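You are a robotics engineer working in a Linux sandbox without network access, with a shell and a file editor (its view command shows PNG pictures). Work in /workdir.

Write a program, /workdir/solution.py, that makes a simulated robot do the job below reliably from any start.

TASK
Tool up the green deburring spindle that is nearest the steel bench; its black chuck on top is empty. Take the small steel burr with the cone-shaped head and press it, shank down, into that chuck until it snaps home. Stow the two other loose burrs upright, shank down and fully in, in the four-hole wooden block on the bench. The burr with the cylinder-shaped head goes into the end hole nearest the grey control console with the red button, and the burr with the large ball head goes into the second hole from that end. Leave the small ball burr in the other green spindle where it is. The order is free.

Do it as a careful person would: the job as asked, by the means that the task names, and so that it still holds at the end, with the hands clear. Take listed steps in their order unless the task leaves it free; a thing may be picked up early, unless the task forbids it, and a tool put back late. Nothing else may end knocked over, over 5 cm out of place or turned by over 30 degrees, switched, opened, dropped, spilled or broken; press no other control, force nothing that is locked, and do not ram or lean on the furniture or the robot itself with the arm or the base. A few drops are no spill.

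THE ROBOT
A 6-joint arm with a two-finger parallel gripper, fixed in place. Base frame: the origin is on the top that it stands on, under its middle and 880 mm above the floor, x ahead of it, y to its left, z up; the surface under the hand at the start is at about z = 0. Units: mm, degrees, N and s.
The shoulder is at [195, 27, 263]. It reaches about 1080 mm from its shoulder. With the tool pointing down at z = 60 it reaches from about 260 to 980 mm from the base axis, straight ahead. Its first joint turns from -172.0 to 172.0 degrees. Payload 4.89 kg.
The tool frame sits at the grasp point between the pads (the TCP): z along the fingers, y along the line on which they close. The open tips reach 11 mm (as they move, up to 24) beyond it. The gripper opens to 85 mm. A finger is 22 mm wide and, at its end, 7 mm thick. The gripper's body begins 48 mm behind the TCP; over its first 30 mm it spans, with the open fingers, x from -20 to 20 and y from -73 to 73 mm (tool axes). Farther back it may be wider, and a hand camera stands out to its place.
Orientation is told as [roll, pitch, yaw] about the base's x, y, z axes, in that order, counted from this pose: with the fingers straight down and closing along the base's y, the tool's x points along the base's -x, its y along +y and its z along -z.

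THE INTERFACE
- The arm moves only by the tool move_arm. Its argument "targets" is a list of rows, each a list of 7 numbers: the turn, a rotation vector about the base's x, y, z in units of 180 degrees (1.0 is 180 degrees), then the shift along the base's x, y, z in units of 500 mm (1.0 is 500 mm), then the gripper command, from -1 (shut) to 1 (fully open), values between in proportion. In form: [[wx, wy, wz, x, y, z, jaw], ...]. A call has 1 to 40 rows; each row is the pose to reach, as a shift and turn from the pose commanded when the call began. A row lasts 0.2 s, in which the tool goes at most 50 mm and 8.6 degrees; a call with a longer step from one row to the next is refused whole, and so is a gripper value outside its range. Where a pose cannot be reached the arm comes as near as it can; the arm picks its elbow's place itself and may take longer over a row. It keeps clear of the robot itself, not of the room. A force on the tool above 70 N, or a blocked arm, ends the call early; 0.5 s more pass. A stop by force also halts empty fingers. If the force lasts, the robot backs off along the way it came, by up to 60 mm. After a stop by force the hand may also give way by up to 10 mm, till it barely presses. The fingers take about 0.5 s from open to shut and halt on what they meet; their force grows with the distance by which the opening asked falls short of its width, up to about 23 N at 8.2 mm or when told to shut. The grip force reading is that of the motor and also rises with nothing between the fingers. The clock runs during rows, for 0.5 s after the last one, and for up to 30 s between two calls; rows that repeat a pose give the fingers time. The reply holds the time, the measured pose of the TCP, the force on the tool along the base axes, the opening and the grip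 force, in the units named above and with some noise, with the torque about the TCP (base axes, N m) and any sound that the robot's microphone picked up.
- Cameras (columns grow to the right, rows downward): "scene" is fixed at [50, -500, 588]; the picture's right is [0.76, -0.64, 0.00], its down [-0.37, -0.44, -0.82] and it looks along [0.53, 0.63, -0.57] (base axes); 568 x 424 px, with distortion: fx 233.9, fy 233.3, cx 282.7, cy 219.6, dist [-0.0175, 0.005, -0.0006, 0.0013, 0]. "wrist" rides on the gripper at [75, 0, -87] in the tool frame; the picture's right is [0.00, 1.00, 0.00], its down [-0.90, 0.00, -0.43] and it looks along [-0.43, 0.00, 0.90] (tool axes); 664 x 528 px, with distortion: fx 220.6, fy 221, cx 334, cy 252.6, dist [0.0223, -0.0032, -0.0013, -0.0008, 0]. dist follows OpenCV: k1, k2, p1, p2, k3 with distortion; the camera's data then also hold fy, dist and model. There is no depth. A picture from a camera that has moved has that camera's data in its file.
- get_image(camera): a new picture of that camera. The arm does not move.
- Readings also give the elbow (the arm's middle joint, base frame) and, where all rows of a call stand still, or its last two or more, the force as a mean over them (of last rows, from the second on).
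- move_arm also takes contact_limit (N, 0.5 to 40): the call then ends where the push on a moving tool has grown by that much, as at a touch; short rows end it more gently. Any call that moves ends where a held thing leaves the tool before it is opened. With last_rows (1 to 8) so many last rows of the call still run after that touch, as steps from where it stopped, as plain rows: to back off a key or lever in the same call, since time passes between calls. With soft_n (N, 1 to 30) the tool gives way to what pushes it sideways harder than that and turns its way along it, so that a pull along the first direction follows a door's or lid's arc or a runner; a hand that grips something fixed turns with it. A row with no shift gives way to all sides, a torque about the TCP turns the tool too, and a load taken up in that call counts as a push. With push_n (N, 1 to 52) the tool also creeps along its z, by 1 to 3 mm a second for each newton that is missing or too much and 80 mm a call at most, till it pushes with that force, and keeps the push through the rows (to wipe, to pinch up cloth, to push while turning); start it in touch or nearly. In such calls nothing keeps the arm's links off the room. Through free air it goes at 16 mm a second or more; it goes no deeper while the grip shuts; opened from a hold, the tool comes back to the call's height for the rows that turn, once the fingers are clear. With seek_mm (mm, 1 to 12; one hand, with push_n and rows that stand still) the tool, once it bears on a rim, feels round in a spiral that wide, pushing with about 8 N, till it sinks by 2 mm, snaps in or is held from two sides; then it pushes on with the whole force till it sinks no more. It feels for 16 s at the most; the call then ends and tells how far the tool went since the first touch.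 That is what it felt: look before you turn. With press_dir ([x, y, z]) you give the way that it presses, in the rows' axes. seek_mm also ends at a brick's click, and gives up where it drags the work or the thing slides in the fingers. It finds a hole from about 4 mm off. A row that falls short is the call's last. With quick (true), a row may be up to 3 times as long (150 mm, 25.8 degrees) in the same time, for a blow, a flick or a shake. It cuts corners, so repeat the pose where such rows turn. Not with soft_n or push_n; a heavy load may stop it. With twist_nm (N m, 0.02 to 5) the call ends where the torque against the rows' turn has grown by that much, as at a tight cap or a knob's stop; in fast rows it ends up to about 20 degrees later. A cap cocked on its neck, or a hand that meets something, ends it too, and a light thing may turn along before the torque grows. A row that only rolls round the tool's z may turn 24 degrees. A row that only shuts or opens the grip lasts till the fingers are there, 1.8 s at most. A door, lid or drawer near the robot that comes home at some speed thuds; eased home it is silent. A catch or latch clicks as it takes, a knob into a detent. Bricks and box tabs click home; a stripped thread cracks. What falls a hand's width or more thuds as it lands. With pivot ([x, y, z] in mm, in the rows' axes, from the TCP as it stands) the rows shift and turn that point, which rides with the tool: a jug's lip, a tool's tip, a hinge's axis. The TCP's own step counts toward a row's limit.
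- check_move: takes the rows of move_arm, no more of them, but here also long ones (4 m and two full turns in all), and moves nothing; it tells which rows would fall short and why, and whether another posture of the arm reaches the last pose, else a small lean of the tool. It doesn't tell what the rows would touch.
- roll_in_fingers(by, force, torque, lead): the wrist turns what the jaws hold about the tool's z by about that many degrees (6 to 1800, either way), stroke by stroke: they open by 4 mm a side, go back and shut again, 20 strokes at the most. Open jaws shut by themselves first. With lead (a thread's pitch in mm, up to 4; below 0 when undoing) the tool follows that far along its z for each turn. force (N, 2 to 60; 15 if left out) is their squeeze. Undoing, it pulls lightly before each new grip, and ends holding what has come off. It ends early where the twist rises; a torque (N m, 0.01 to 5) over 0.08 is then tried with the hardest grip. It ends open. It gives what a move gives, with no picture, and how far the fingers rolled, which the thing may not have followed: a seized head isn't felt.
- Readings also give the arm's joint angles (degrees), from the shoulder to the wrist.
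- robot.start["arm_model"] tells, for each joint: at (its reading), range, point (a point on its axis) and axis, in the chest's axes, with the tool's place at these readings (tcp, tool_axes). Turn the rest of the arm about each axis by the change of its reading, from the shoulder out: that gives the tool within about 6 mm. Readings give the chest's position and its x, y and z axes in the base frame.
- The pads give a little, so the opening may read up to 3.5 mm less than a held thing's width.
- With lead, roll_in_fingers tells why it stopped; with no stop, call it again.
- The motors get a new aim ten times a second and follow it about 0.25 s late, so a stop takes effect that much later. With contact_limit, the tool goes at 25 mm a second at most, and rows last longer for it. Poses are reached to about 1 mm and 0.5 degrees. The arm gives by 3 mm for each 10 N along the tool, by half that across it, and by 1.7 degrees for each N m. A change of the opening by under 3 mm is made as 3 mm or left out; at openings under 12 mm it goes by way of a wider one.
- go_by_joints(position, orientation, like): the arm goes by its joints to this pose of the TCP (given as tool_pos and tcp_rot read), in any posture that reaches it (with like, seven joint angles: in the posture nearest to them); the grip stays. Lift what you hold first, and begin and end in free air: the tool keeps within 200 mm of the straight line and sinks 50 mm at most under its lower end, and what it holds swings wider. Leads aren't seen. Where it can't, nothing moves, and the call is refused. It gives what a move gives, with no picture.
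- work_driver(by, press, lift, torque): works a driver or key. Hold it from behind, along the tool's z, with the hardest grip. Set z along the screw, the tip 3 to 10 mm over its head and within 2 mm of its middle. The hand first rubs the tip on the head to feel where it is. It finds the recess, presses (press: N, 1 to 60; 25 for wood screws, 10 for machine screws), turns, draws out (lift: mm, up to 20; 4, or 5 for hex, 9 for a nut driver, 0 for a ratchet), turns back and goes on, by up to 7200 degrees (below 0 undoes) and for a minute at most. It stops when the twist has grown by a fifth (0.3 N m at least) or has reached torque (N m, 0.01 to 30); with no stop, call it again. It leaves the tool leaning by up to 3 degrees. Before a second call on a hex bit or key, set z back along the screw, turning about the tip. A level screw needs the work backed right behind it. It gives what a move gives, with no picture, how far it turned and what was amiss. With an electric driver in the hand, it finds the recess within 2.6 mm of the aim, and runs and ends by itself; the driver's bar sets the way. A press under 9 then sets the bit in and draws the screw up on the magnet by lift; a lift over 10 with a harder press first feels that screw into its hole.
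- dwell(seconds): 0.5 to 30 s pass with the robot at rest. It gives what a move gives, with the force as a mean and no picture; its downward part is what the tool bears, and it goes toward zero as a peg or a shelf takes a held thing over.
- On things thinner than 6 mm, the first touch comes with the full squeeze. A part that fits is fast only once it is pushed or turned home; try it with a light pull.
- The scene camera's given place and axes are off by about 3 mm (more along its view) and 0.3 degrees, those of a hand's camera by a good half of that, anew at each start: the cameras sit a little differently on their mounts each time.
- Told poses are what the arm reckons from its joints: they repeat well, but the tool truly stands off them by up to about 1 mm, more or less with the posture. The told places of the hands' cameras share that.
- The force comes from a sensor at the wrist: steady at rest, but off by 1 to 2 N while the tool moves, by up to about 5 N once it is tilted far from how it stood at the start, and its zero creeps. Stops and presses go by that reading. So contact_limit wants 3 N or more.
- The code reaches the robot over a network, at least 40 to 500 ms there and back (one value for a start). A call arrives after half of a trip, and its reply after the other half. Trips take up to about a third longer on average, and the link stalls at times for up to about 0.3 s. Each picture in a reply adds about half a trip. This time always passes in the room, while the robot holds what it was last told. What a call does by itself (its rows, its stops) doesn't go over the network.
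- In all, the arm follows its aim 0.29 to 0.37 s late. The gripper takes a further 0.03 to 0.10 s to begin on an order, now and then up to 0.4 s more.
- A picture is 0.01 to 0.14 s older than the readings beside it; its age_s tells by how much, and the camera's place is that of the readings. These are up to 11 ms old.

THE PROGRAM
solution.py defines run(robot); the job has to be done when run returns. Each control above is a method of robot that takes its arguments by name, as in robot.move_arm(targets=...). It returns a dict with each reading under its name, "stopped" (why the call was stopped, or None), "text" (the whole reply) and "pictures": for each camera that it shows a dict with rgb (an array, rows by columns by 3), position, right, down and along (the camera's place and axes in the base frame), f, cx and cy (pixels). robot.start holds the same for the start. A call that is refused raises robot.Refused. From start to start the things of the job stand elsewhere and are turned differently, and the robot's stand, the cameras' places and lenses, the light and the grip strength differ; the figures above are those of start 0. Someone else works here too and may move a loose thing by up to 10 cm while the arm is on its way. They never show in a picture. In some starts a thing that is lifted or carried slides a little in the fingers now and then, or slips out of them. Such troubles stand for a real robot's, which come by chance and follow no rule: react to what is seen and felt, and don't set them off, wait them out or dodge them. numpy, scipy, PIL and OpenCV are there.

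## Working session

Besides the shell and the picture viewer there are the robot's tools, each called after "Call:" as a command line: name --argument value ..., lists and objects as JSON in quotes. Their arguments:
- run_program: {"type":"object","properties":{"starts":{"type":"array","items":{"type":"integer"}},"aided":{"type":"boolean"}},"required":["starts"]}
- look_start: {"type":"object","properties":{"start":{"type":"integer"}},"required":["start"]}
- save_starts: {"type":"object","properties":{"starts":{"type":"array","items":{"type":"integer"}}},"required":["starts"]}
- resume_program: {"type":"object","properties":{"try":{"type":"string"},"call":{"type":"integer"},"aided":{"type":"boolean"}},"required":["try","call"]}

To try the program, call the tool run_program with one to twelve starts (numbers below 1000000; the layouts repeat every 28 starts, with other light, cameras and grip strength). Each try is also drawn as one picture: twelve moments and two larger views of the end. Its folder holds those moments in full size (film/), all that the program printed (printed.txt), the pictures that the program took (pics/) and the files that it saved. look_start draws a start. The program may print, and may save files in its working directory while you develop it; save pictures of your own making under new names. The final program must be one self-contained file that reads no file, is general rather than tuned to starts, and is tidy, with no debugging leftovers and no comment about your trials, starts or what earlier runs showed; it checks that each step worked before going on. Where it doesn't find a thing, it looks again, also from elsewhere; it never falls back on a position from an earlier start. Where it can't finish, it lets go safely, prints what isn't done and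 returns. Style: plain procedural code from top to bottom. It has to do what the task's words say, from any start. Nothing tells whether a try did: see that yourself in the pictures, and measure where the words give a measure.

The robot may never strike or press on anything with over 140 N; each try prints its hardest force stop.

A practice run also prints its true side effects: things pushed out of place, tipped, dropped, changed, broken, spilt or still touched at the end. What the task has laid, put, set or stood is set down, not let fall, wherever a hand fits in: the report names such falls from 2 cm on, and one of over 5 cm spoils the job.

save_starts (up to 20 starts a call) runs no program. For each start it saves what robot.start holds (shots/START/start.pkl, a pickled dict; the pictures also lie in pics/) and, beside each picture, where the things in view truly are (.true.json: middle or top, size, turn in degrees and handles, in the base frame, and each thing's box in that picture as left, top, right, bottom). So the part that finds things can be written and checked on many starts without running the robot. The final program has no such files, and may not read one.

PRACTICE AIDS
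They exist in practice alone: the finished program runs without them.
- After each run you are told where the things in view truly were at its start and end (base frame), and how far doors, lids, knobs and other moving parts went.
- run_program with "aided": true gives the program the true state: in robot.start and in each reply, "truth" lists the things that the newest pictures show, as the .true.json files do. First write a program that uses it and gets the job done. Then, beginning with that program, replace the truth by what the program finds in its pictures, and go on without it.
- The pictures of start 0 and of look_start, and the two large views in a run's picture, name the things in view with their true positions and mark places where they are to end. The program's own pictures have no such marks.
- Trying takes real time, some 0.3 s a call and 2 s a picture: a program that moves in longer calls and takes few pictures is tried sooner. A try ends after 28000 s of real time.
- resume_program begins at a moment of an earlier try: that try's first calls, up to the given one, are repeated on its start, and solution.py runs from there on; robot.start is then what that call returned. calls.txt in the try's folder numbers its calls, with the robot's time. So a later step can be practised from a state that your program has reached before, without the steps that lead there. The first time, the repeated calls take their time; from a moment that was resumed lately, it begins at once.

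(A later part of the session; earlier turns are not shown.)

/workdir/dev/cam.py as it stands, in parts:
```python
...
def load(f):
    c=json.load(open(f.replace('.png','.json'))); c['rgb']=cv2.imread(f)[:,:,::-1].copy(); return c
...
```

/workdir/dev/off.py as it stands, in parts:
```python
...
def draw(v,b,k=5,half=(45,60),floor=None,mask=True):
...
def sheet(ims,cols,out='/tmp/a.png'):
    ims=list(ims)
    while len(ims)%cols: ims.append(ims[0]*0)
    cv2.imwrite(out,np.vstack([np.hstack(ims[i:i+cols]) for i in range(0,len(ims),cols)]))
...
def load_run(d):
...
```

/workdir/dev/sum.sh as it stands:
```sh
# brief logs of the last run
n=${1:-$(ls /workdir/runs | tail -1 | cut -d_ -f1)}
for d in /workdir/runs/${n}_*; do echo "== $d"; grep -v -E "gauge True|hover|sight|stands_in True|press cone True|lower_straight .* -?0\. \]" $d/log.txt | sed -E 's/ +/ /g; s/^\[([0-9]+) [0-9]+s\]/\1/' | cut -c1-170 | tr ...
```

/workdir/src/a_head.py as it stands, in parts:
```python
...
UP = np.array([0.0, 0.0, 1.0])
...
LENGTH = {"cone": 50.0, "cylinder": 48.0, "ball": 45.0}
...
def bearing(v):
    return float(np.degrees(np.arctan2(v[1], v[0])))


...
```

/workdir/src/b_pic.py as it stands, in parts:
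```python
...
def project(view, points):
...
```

Call:
run_program --starts '[0,1,3,6,23]' --aided true

```text
start 0: the program ran to its end; ended at 262 s after 125 calls; force stops 0; side effects: none; picture: runs/029_start0/film.png
truly, at the start (base frame, mm): near spindle chuck middle [428.0, -44.0, 273.0], turned to 0.0 degrees (shut 0.0, open 360.0); cylinder burr middle [189.0, -300.0, 4.0], turned -90.0 degrees; fourth burr hole top [270.0, -369.0, 8.0], turned -90.0 degrees; large ball burr middle [178.0, -267.0, 23.0], turned 109.0 degrees; third burr hole top [270.0, -333.0, 8.0], turned -90.0 degrees; near spindle switch middle [219.0, -465.0, 110.0], turned to 0.0 degrees (shut 0.0, open 80.0); far spindle switch middle [219.0, -540.0, 110.0], turned to 0.0 degrees (shut 0.0, open 80.0); near brush switch middle [219.0, -615.0, 110.0], turned to 0.0 degrees (shut 0.0, open 80.0); console emergency stop button middle [300.0, -750.0, 250.0], slid to 0.0 (shut 0.0, open 6.0); cone burr middle [270.0, -261.0, 33.0], turned -90.0 degrees; far brush switch middle [219.0, -690.0, 110.0], turned to 0.0 degrees (shut 0.0, open 80.0); near spindle nose middle [428.0, -44.0, 204.0], turned to 0.0 degrees (shut -4.0, open 4.0)
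truly, at the end (base frame, mm): cylinder burr middle [189.0, -300.0, 4.0], turned -90.0 degrees; fourth burr hole top [270.0, -369.0, 8.0], turned -90.0 degrees; large ball burr middle [178.0, -267.0, 23.0], turned 109.0 degrees; third burr hole top [270.0, -333.0, 8.0], turned -90.0 degrees; near spindle switch middle [219.0, -465.0, 110.0], turned to 0.0 degrees (shut 0.0, open 80.0); far spindle switch middle [219.0, -540.0, 110.0], turned to 0.0 degrees (shut 0.0, open 80.0); near brush switch middle [219.0, -615.0, 110.0], turned to 0.0 degrees (shut 0.0, open 80.0)
truly, parts that move: near spindle chuck turns from 0 (shut) to 360 (open) degrees: 0 at the start, 0 to 3.7 on the way, 3.7 at the end; near spindle switch turns from 0 (shut) to 80 (open) degrees: 0 at the start, 0 to 0 on the way, 0 at the end; far spindle switch turns from 0 (shut) to 80 (open) degrees: 0 at the start, 0 to 0 on the way, 0 at the end; near brush switch turns from 0 (shut) to 80 (open) degrees: 0 at the start, 0 to 0 on the way, 0 at the end; console emergency stop button slides from 0 (shut) to 6 (open) mm: 0 at the start, 0 to 0 on the way, 0 at the end; far brush switch turns from 0 (shut) to 80 (open) degrees: 0 at the start, 0 to 0 on the way, 0 at the end; near spindle nose turns from -4 (shut) to 4 (open) degrees: 0 at the start, -0.2 to 0.5 on the way, -0 at the end
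no clear way for the arm
no clear way for the arm
no clear way for the arm
no clear way for the arm
no clear way for the arm
Not done: the cylinder burr is not home.
Not done: the ball burr is not home.

start 1: the program ran to its end; ended at 811 s after 388 calls; force stops 0; side effects: none; picture: runs/029_start1/film.png
truly, at the start (base frame, mm): near spindle chuck middle [334.0, 271.0, 273.0], turned to 0.0 degrees (shut 0.0, open 360.0); cylinder burr middle [346.0, -78.0, 4.0], turned -45.0 degrees; fourth burr hole top [452.0, -70.0, 8.0], turned -45.0 degrees; third burr hole top [426.0, -45.0, 8.0], turned -45.0 degrees; near spindle nose middle [334.0, 271.0, 204.0], turned to 0.0 degrees (shut -4.0, open 4.0); small ball burr middle [576.0, 527.0, 284.0], turned -45.0 degrees; far spindle chuck middle [576.0, 527.0, 267.0], turned to 0.0 degrees (shut 0.0, open 360.0); far spindle nose middle [576.0, 527.0, 201.0], turned to 0.0 degrees (shut -4.0, open 4.0)
truly, at the end (base frame, mm): near spindle chuck middle [334.0, 271.0, 273.0], turned to 0.8 degrees (shut 0.0, open 360.0); cylinder burr middle [452.0, -69.0, 32.0], turned 20.0 degrees; fourth burr hole top [452.0, -70.0, 8.0], turned -45.0 degrees; large ball burr middle [428.0, -45.0, 31.0], turned 121.0 degrees; third burr hole top [426.0, -45.0, 8.0], turned -45.0 degrees; near spindle switch middle [484.0, -174.0, 110.0], turned to 0.0 degrees (shut 0.0, open 80.0); near spindle nose middle [334.0, 271.0, 204.0], turned to 0.0 degrees (shut -4.0, open 4.0); cone burr middle [334.0, 271.0, 289.0], turned -64.0 degrees; far spindle switch middle [537.0, -227.0, 110.0], turned to 0.0 degrees (shut 0.0, open 80.0); near brush switch middle [590.0, -280.0, 110.0], turned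 to 0.0 degrees (shut 0.0, open 80.0)
truly, parts that move: near spindle chuck turns from 0 (shut) to 360 (open) degrees: 0 at the start, -0.1 to 0.8 on the way, 0.8 at the end; near spindle nose turns from -4 (shut) to 4 (open) degrees: 0 at the start, -0.2 to 0.4 on the way, 0 at the end; far spindle chuck turns from 0 (shut) to 360 (open) degrees: 0 at the start, 0 to 0 on the way, 0 at the end; far spindle nose turns from -4 (shut) to 4 (open) degrees: 0 at the start, 0 to 0 on the way, 0 at the end; console emergency stop button slides from 0 (shut) to 6 (open) mm: 0 at the start, 0 to 0 on the way, 0 at the end; near spindle switch turns from 0 (shut) to 80 (open) degrees: 0 at the start, 0 to 0 on the way, 0 at the end; far spindle switch turns from 0 (shut) to 80 (open) degrees: 0 at the start, 0 to 0 on the way, 0 at the end; near brush switch turns from 0 (shut) to 80 (open) degrees: 0 at the start, 0 to 0 on the way, 0 at the end
the cylinder burr did not go into its hole
the cylinder burr did not go into its hole

start 3: the program ran to its end; ended at 49 s after 15 calls; force stops 0; side effects: none; picture: runs/029_start3/film.png
truly, at the start (base frame, mm): near spindle chuck middle [428.0, 5.0, 273.0], turned to 0.0 degrees (shut 0.0, open 360.0); cylinder burr middle [189.0, -250.0, 4.0], turned -90.0 degrees; fourth burr hole top [270.0, -319.0, 8.0], turned -90.0 degrees; large ball burr middle [311.0, -143.0, 23.0], turned 58.0 degrees; third burr hole top [270.0, -283.0, 8.0], turned -90.0 degrees; near spindle nose middle [428.0, 5.0, 204.0], turned to 0.0 degrees (shut -4.0, open 4.0); small ball burr middle [780.0, 15.0, 284.0], turned -90.0 degrees; far spindle chuck middle [780.0, 15.0, 267.0], turned to 0.0 degrees (shut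 0.0, open 360.0); far spindle nose middle [780.0, 15.0, 201.0], turned to 0.0 degrees (shut -4.0, open 4.0)
truly, at the end (base frame, mm): near spindle chuck middle [428.0, 5.0, 273.0], turned to 0.0 degrees (shut 0.0, open 360.0); cylinder burr middle [189.0, -250.0, 4.0], turned -90.0 degrees; fourth burr hole top [270.0, -319.0, 8.0], turned -90.0 degrees; large ball burr middle [311.0, -143.0, 23.0], turned 58.0 degrees; third burr hole top [270.0, -283.0, 8.0], turned -90.0 degrees; near spindle switch middle [219.0, -415.0, 110.0], turned to 0.0 degrees (shut 0.0, open 80.0); far spindle switch middle [219.0, -490.0, 110.0], turned to 0.0 degrees (shut 0.0, open 80.0); cone burr middle [270.0, -211.0, 33.0], turned -90.0 degrees; near brush switch middle [219.0, -565.0, 110.0], turned to 0.0 degrees (shut 0.0, open 80.0); green parts tray middle [40.0, -575.0, 20.0], turned -91.0 degrees; far brush switch middle [219.0, -640.0, 110.0], turned to 0.0 degrees (shut 0.0, open 80.0); finished casting middle [90.0, -670.0, 27.0], turned -92.0 degrees
truly, parts that move: near spindle chuck turns from 0 (shut) to 360 (open) degrees: 0 at the start, 0 to 0 on the way, 0 at the end; near spindle nose turns from -4 (shut) to 4 (open) degrees: 0 at the start, 0 to 0 on the way, 0 at the end; far spindle chuck turns from 0 (shut) to 360 (open) degrees: 0 at the start, 0 to 0 on the way, 0 at the end; far spindle nose turns from -4 (shut) to 4 (open) degrees: 0 at the start, 0 to 0 on the way, 0 at the end; near spindle switch turns from 0 (shut) to 80 (open) degrees: 0 at the start, 0 to 0 on the way, 0 at the end; near brush switch turns from 0 (shut) to 80 (open) degrees: 0 at the start, 0 to 0 on the way, 0 at the end; console emergency stop button slides from 0 (shut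) to 6 (open) mm: 0 at the start, 0 to 0 on the way, 0 at the end; far spindle switch turns from 0 (shut) to 80 (open) degrees: 0 at the start, 0 to 0 on the way, 0 at the end
the arm did not reach its goal
Not done: the cone burr is not home.
Not done: the cylinder burr is not home.
Not done: the ball burr is not home.

start 6: the program ran to its end; ended at 622 s after 322 calls; force stops 1, the hardest at 70 N; side effects: none; picture: runs/029_start6/film.png
truly, at the start (base frame, mm): near spindle chuck middle [95.0, 378.0, 273.0], turned to 0.0 degrees (shut 0.0, open 360.0); cylinder burr middle [350.0, 139.0, 4.0], turned 0.0 degrees; fourth burr hole top [419.0, 220.0, 8.0], turned 0.0 degrees; large ball burr middle [328.0, -101.0, 23.0], turned 35.0 degrees; third burr hole top [383.0, 220.0, 8.0], turned 0.0 degrees; near spindle nose middle [95.0, 378.0, 204.0], turned to 0.0 degrees (shut -4.0, open 4.0); near spindle switch middle [515.0, 169.0, 110.0], turned to 0.0 degrees (shut 0.0, open 80.0)
truly, at the end (base frame, mm): cylinder burr middle [347.0, 219.0, 32.0], turned -7.0 degrees; fourth burr hole top [419.0, 220.0, 8.0], turned 0.0 degrees; large ball burr middle [384.0, 219.0, 31.0], turned 123.0 degrees; third burr hole top [383.0, 220.0, 8.0], turned 0.0 degrees; cone burr middle [311.0, 220.0, 33.0], turned 0.0 degrees; near spindle switch middle [515.0, 169.0, 110.0], turned to 0.0 degrees (shut 0.0, open 80.0); near spindle nose middle [95.0, 378.0, 204.0], turned to 0.0 degrees (shut -4.0, open 4.0); far spindle switch middle [590.0, 169.0, 110.0], turned to 0.0 degrees (shut 0.0, open 80.0); near brush switch middle [665.0, 169.0, 110.0], turned to 0.0 degrees (shut 0.0, open 80.0); far brush switch middle [740.0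, 169.0, 110.0], turned to 0.0 degrees (shut 0.0, open 80.0)
truly, parts that move: near spindle chuck turns from 0 (shut) to 360 (open) degrees: 0 at the start, 0 to 0 on the way, 0 at the end; near spindle nose turns from -4 (shut) to 4 (open) degrees: 0 at the start, 0 to 0 on the way, 0 at the end; near spindle switch turns from 0 (shut) to 80 (open) degrees: 0 at the start, 0 to 0 on the way, 0 at the end; far spindle switch turns from 0 (shut) to 80 (open) degrees: 0 at the start, 0 to 0 on the way, 0 at the end; near brush switch turns from 0 (shut) to 80 (open) degrees: 0 at the start, 0 to 0 on the way, 0 at the end; console emergency stop button slides from 0 (shut) to 6 (open) mm: 0 at the start, 0 to 0 on the way, 0 at the end; far brush switch turns from 0 (shut) to 80 (open) degrees: 0 at the start, 0 to 0 on the way, 0 at the end; reset button slides from 0 (shut) to 4 (open) mm: -0 at the start, -0 to -0 on the way, -0 at the end
the arm did not reach its goal
the arm was stopped: stopped in row 3: the force on the tool passed its limit at 70 N (the readings are from after the stop); the commanded pose is now the measured one
no grip with room for the cylinder burr
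no grip with room for the cylinder burr
no grip with room for the cylinder burr
no grip with room for the cylinder burr
Not done: the cone burr is not home.
Not done: the cylinder burr is not home.

start 23: the program ran to its end; ended at 55 s after 15 calls; force stops 0; side effects: none; picture: runs/029_start23/film.png
truly, at the start (base frame, mm): near spindle chuck middle [378.0, -94.0, 273.0], turned to 0.0 degrees (shut 0.0, open 360.0); cylinder burr middle [139.0, -350.0, 4.0], turned -90.0 degrees; fourth burr hole top [220.0, -419.0, 8.0], turned -90.0 degrees; large ball burr middle [138.0, -556.0, 23.0], turned 175.0 degrees; third burr hole top [220.0, -383.0, 8.0], turned -90.0 degrees; console emergency stop button middle [250.0, -800.0, 250.0], slid to 0.0 (shut 0.0, open 6.0); near spindle switch middle [169.0, -515.0, 110.0], turned to 0.0 degrees (shut 0.0, open 80.0); far spindle switch middle [169.0, -590.0, 110.0], turned to 0.0 degrees (shut 0.0, open 80.0); near brush switch middle [169.0, -665.0, 110.0], turned to 0.0 degrees (shut 0.0, open 80.0); far brush switch middle [169.0, -740.0, 110.0], turned to 0.0 degrees (shut 0.0, open 80.0)
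truly, at the end (base frame, mm): near spindle chuck middle [378.0, -94.0, 273.0], turned to 0.0 degrees (shut 0.0, open 360.0); cylinder burr middle [139.0, -350.0, 4.0], turned -90.0 degrees; fourth burr hole top [220.0, -419.0, 8.0], turned -90.0 degrees; large ball burr middle [138.0, -556.0, 23.0], turned 175.0 degrees; third burr hole top [220.0, -383.0, 8.0], turned -90.0 degrees; cone burr middle [220.0, -311.0, 33.0], turned -90.0 degrees; near spindle switch middle [169.0, -515.0, 110.0], turned to 0.0 degrees (shut 0.0, open 80.0); far spindle switch middle [169.0, -590.0, 110.0], turned to 0.0 degrees (shut 0.0, open 80.0); near brush switch middle [169.0, -665.0, 110.0], turned to 0.0 degrees (shut 0.0, open 80.0); green parts tray middle [-10.0, -675.0, 20.0], turned -91.0 degrees; near spindle nose middle [378.0, -94.0, 204.0], turned to 0.0 degrees (shut -4.0, open 4.0)
truly, parts that move: near spindle chuck turns from 0 (shut) to 360 (open) degrees: 0 at the start, 0 to 0 on the way, 0 at the end; console emergency stop button slides from 0 (shut) to 6 (open) mm: 0 at the start, 0 to 0 on the way, 0 at the end; near spindle switch turns from 0 (shut) to 80 (open) degrees: 0 at the start, 0 to 0 on the way, 0 at the end; far spindle switch turns from 0 (shut) to 80 (open) degrees: 0 at the start, 0 to 0 on the way, 0 at the end; near brush switch turns from 0 (shut) to 80 (open) degrees: 0 at the start, 0 to 0 on the way, 0 at the end; far brush switch turns from 0 (shut) to 80 (open) degrees: 0 at the start, 0 to 0 on the way, 0 at the end; near spindle nose turns from -4 (shut) to 4 (open) degrees: 0 at the start, 0 to 0 on the way, 0 at the end
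the arm did not reach its goal
Not done: the cone burr is not home.
Not done: the cylinder burr is not home.
Not done: the ball burr is not home.
```

```bash
cd /workdir; bash dev/sum.sh | cut -c1-3300; python3 - <<'EOF'
exec(open('/workdir/dev/off.py').read())
for s in (3,23,6):
    V=pickle.load(open(f'runs/029_start{s}/views.pkl','rb'))
    print(s,[(v['n'],v['pos'].round().tolist(),round(bearing(-v['rot'][:,0]))) for v in V[:12]])
EOF
```

```text
== /workdir/runs/029_start0
22 chuck [428.42 -44.31 281.6 ];22 move cone (array([-150.2, 0. , 24. , 3.1]), array([159., 270., 282.]));32 grasp cone True 10.9;65 tilt_in [ 0.9 0.3 -0.4];66 sink [ 1.9 0. -0.7];96 tilt_in [ 0. 0.1 -3.7];97 sink [ -0.3 -0.2 -16.8];[114] !! None ['heard: snap'] [-1.2, 0.6, 15.2] [427.8, -41.3, 337.3] 0.0;120 inspect cone -0.5 0.86;120 move cylinder (array([-0.2, 45. , 24. , 0.4]), array([ 0., -54., 28.]));121 grasp RAISED no clear way for the arm;121 move cylinder (array([-0.2, 40. , 17. , 0.1]), array([ 0., -54., 28.]));121 grasp RAISED no clear way for the arm;121 move cylinder (array([-0.2, 35. , 17. , -0.7]), array([ 0., -54., 28.]));121 grasp RAISED no clear way for the arm;121 move cylinder (array([-0.2, 30. , 17. , -3.2]), array([ 0., -54., 28.]));121 grasp RAISED no clear way for the arm;121 move cylinder (array([-0.2, 45. , 24. , -3.6]), array([ 0., -54., 28.]));121 grasp RAISED no clear way for the arm;121 DONE {'cone'};
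== /workdir/runs/029_start1
37 chuck [334.41 270.84 281.6 ];37 move cone (array([-107.9, 0. , 24. , 3.3]), array([157., 271., 282.]));47 grasp cone True 10.8;80 tilt_in [ 0.2 0.6 -0.7];81 sink [ 0.5 0.7 -0.6];115 tilt_in [ 0.1 -0.1 -3.6];116 sink [ -0.1 0.1 -16.8];[132] !! None ['heard: snap'] [0.1, -0.2, 15.8] [332.3, 273.0, 337.3] 0.0;138 inspect cone -0.9 0.89;138 move cylinder (array([224.5, 15. , 24. , 9.1]), ('LAY', array([-100., -30., 5.]), array([-1. , 0. , 0.1])));150 grasp cylinder True 10.0;155 move cylinder (array([44.5, 40. , 24. , 10. ]), array([ 0., -54., 28.]));168 grasp cylinder True 10.0;178 lower_straight [ 0.3 0.1 -4.3];185 sink [0.6 0.4 2.4];186 insert RAISED the cylinder burr did not go into its hole;186 insert RAISED the cylinder burr did not go into its hole;190 put aside;201 move cylinder (array([62.4, 40. , 24. , 10. ]), array([ 0., -54., 28.]));214 grasp cylinder True 10.0;224 tilt_in [ 0.8 -0.4 -0. ];225 sink [ 0.7 -0.3 -0. ];246 tilt_in [0.3 0.1 0.2];247 sink [0.2 0.3 0.2];255 tilt_in [-0.1 -0.6 0. ];256 sink [-0.1 -0.6 0. ];263 lower_straight [ 0.1 0.2 -4.4];268 gauge False tip [-4.6 4.4 43.4] ax [29. -6.] tilt 0.9 w 10.0 err [-1.3 -2.2 10.9] 3;270 gauge False tip [-4.6 4.4 43.4] ax [29. -6.] tilt 0.7 w 10.0 err [-1.5 -2.1 10.8] 3;272 gauge False tip [-4.6 4.4 43.4] ax [29. -6.] tilt 0.8 w 10.0 err [-1.3 -2.2 10.7] 3;275 sink [-0.9 -0. -2.2];276 insert RAISED the cylinder burr did not go into its hole;276 insert RAISED the cylinder burr did not go into its hole;281 put aside;296 move cylinder (array([96.3, 40. , 24. , 10. ]), array([ 0., -54., 28.]));308 grasp cylinder True 10.0;315 lower_straight [-0.1 -0.3 -4.6];316 sink [ -0.3 -0.2 -22.7];324 inspect cylinder -0.6 0.7;324 move ball (array([-28.3, 0. , 24. , 10. ]), array([ 0., -18., 28.]));334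 grasp ball True 11.1;377 tilt_in [ -0.1 -0.5 -10.4];378 sink [ 0.3 -0.4 -19.8];386 inspect ball 0.1 0.87;386 DONE {'cone', 'cylinder', 'ball'};
== /workdir/runs/029_start23
15 look_around RAISED the arm did not reach its goal;
== /workdir/runs/029_start3
15 look_around RAISED the arm did not reach its goal;
== /workdir/runs/029_start6
22 chuck None;22 move cylinder (array([89.7, 40. , 24. , 10. ]), array([ -0., -54., 28.]));35 grasp cylinder True 10.0;42 lower_straight [ 0.1 -0.3 -4.1];57 sink [-0. 0. -6.];66 lower_straight [-0.3 -0.2 -4.2];81 sink [ 0.4 -0.9 -6. ];90 lower_straight [-0.3 0.4 -4.4];[102] !! stopped in row 3: the force on the tool passed its limit at 70 N (the readings are from after the stop); the commanded pose is now the measured one [] [-0.1, 0.2;102 sink RAISED the arm was stopped: stopped in row 3: the force on the tool passed its limit at 70 N (the readings are from after the stop); the commanded pose is now th;102 insert RAISED the arm was stopped: stopped in row 3: the force on the tool passed its limit at 70 N (the readings are from after the stop); the commanded pose is now ;135 tilt_in [-0.1 -1. -0.2];136 sink [ 0.3 -0.6 -0.2];163 tilt_in [0.6 0.7 0. ];164 sink [ 0.7 0.8 -0.1];198 tilt_in [ 0.9 -0.4 0. ];199 sink [1.2 0. 0.1];223 tilt_in [1. 0.9 0.1];224 sink [1.4 1. 0.2];229 lower_straight [ 0.6 -0. -2.8];239 sink [0.8 0.7 0.4];291 tilt_in [ -0.4 0.1 -11.5];292 sink [ -0.6 0.4 -20.4];295 put aside;295 move cylinder None;295 move ball (array([ 54.3, -12. , 24. , 8.1]), array([ -0., -18., 28.]));306 grasp ball True 11.1;311 lower_straight [-0.2 -0.4 -3.9];312 sink [ -0.3 -0.1 -22.3];320 inspect ball -0.1 0.87;320 move cylinder None;320 move cylinder None;320 move cylinder None;320 move cylinder None;320 DONE {'ball'};
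3 [(2, [297.0, -292.0, 401.0], -44), (4, [291.0, -240.0, 113.0], 0), (7, [254.0, -252.0, 83.0], 180), (9, [268.0, -257.0, 82.0], -90), (11, [328.0, -257.0, 82.0], 0), (13, [263.0, -256.0, 83.0], 0)]
23 [(2, [237.0, -402.0, 400.0], -59), (4, [244.0, -340.0, 113.0], 0), (7, [203.0, -348.0, 82.0], -180), (9, [218.0, -354.0, 82.0], -90), (12, [224.0, -282.0, 83.0], 75), (14, [214.0, -355.0, 82.0], 0)]
6 [(2, [399.0, 242.0, 400.0], 31), (4, [340.0, 244.0, 112.0], 90), (7, [351.0, 205.0, 82.0], -90), (9, [357.0, 221.0, 82.0], 0), (11, [356.0, 281.0, 82.0], 90), (13, [356.0, 215.0, 82.0], 90), (16, [374.0, 17.0, 212.0], -75), (19, [514.0, 85.0, 172.0], 90), (21, [440.0, 110.0, 212.0], 0), (26, [350.0, 71.0, 80.0], 90), (28, [350.0, 90.0, 58.0], 90), (31, [350.0, 104.0, 43.0], 90)]
```

```bash
cd /workdir; sed -n '/move cylinder (array(\[ *89.7/,/\[135 /p' runs/029_start6/log.txt | sed -E 's/ +/ /g' | cut -c1-150 | head -32; echo; sed -n '/^\[168 /,/^\[190 /p' runs/029_start1/log.txt | sed -E 's/ +/ /g'| cut -c1-150; cat > dev/t9.py <<'EOF'
exec(open('/workdir/dev/off.py').read())
import sys
job,V=load_run(sys.argv[1]); ims=[]
for n in map(int,sys.argv[2].split(',')):
    v=[v for v in V if v.meta['n']==n][0]
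    c=project(v,v.pos+v.rot@[0,0,35]).round().astype(int)
    im=v.rgb[c[1]-75:c[1]+65,c[0]-70:c[0]+70,::-1]
    im=cv2.resize((255*(im/255.)**.7).astype(np.uint8),None,fx=3,fy=3,interpolation=cv2.INTER_CUBIC); cv2.putText(im,str(n),(2,14),0,.5,(0,0,255)); ims.append(im)
sheet(ims,min(len(ims),4))
EOF
python3 - <<'EOF'
import pickle
print([v['n'] for v in pickle.load(open('/workdir/runs/029_start6/views.pkl','rb'))][12:30])
EOF
```

```text
[22 80s] move cylinder (array([89.7, 40. , 24. , 10. ]), array([ -0., -54., 28.]))
[35 111s] grasp cylinder True 10.0
[38 122s] gauge True tip [-23. 0.4 51.9] ax [42. -0.] tilt 0.4 w 10.0 err [ 0.1 -1.7 -6.1] 0
[38 122s] hover [0. 0. 0.] yaw -336
[42 131s] lower_straight [ 0.1 -0.3 -4.1]
[44 133s] gauge True tip [-21.4 0.6 53.7] ax [40. -0.] tilt 3.3 w 10.0 err [ 1.3 -3.4 -5.6] 0
[47 136s] gauge True tip [-21.9 0.6 53.5] ax [40. -0.] tilt 0.6 w 10.0 err [ 1.1 -2.3 -6.2] 3
[50 140s] gauge True tip [-21.4 0.7 53.8] ax [39. -0.] tilt 1.5 w 10.0 err [ 1.1 -2.6 -6. ] 2
[53 143s] gauge True tip [-21.4 0.8 53.8] ax [40. -0.] tilt 0.3 w 10.0 err [ 1. -2.4 -6.1] 3
[56 146s] gauge True tip [-21.5 0.8 53.6] ax [40. -0.] tilt 0.1 w 10.0 err [ 0.8 -3. -6. ] 3
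[57 148s] sink [-0. 0. -6.]
[60 153s] gauge True tip [-25.2 0.8 54.6] ax [42. -0.] tilt 3.4 w 10.0 err [ 1.3 -2. -9. ] 3
[62 155s] gauge True tip [-25.1 0.7 55. ] ax [42. -0.] tilt 0.2 w 10.0 err [ 0.7 -2.4 -9.4] 1
[62 155s] hover [ 0.12 -0.59 0. ] yaw -328
[66 164s] lower_straight [-0.3 -0.2 -4.2]
[68 166s] gauge True tip [-21.3 0.8 54. ] ax [39. -1.] tilt 4.2 w 10.0 err [ 1.7 -3.1 -6.1] 1
[71 170s] gauge True tip [-21.6 0.8 53.9] ax [40. -0.] tilt 0.1 w 10.0 err [ 1.5 -2.1 -6.3] 3
[74 173s] gauge True tip [-21.9 0.5 53.4] ax [40. -0.] tilt 0.2 w 10.0 err [ 1.6 -1.8 -6.1] 3
[77 177s] gauge True tip [-19. 0.7 51.7] ax [38. -1.] tilt 2.3 w 10.0 err [ 1.4 -2.7 -2.8] 3
[80 180s] gauge True tip [-21.9 0.6 53.4] ax [40. -0.] tilt 2.1 w 10.0 err [ 0.2 -1.7 -6.2] 5
[81 182s] sink [ 0.4 -0.9 -6. ]
[84 189s] gauge True tip [-25.6 0. 54.9] ax [42. 0.] tilt 3.2 w 10.0 err [ 2.3 -0.1 -9.5] 3
[86 192s] gauge True tip [-25.8 0.3 54.7] ax [43. -0.] tilt 0.6 w 10.0 err [ 2.9 -0.2 -9.8] 1
[86 192s] hover [0. 0. 0.] yaw -272
[90 202s] lower_straight [-0.3 0.4 -4.4]
[92 205s] gauge True tip [-10.5 0.3 65.1] ax [21. -0.] tilt 26.9 w 9.6 err [10.4 -0.9 -7.7] 1
[95 213s] gauge True tip [-4.9 0.9 65.5] ax [15. -1.] tilt 6.3 w 9.6 err [ 8.4 -0.8 -10.3] 27
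[98 216s] gauge True tip [-4.6 1.1 65.8] ax [15. -1.] tilt 0.9 w 9.6 err [ 6.9 -0.2 -11.5] 33
[101 219s] gauge True tip [-5.7 0.6 68. ] ax [15. -1.] tilt 1.2 w 9.6 err [ 5.8 -1.1 -13.5] 32
[102] !! stopped in row 3: the force on the tool passed its limit at 70 N (the readings are from after the stop); the commanded pose is now the measur
[102 222s] sink RAISED the arm was stopped: stopped in row 3: the force on the tool passed its limit at 70 N (the readings are from after the stop); t
[102 222s] insert RAISED the arm was stopped: stopped in row 3: the force on the tool passed its limit at 70 N (the readings are from after the stop);

[168 336s] grasp cylinder True 10.0
[171 347s] gauge True tip [-22.3 1. 50.5] ax [42. -1.] tilt 2.1 w 10.0 err [-0.7 -1.7 -4.1] 3
[173 349s] gauge True tip [-24.4 0.9 53.2] ax [43. -1.] tilt 0.9 w 10.0 err [-0.3 -2. -8. ] 1
[173 349s] hover [0. 0. 0.] yaw 24
[178 359s] lower_straight [ 0.3 0.1 -4.3]
[180 361s] gauge True tip [-20.8 0.9 52.3] ax [41. -1.] tilt 2.5 w 10.0 err [-1.3 -3. -4.5] 1
[183 364s] gauge True tip [-14. 0.5 48.8] ax [37. -1.] tilt 5.7 w 10.0 err [-0.8 -2.2 2.6] 3
[185 368s] sink [0.6 0.4 2.4]
[186 369s] insert RAISED the cylinder burr did not go into its hole
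[186 369s] insert RAISED the cylinder burr did not go into its hole
[190 381s] put aside
[38, 44, 47, 50, 53, 56, 60, 62, 68, 71, 74, 77, 80, 84, 86, 92, 95, 98]
```

```bash
cd /workdir; cat > dev/t9.py <<'EOF'
exec(open('/workdir/dev/off.py').read())
import sys
job,V=load_run(sys.argv[1]); ims=[]; kind=sys.argv[3]
NAME = dict(cone='cone burr', cylinder='cylinder burr', ball='large ball burr')
for n in map(int,sys.argv[2].split(',')):
    v=[v for v in V if v.meta['n']==n][0]; t=v.meta['truth'][NAME[kind]]
    b=Record(kind=kind,tip=np.array(t['centre'])-LENGTH[kind]/2*UP,axis=UP,support=n)
    if t['tilt']>60: b=job.burrs[kind]
    print(n,t['centre'],t['tilt'],'tip in tool',(b.tip-v.pos)@v.rot)
    ims.append(draw(v,b,4,(40,55)))
sheet(ims,min(len(ims),4))
EOF
python3 dev/t9.py runs/029_start6 31,38,44,60 cylinder
```

```text
31 [350.0, 139.0, 4.0] 87 tip in tool [-20.52   0.04  69.44]
38 [422.0, 213.0, 69.0] 0 tip in tool [-19.68  -0.38  46.59]
44 [418.0, 222.0, 52.0] 0 tip in tool [-20.78   0.14  46.29]
60 [422.0, 215.0, 72.0] 3 tip in tool [-19.66   0.71  47.46]
```

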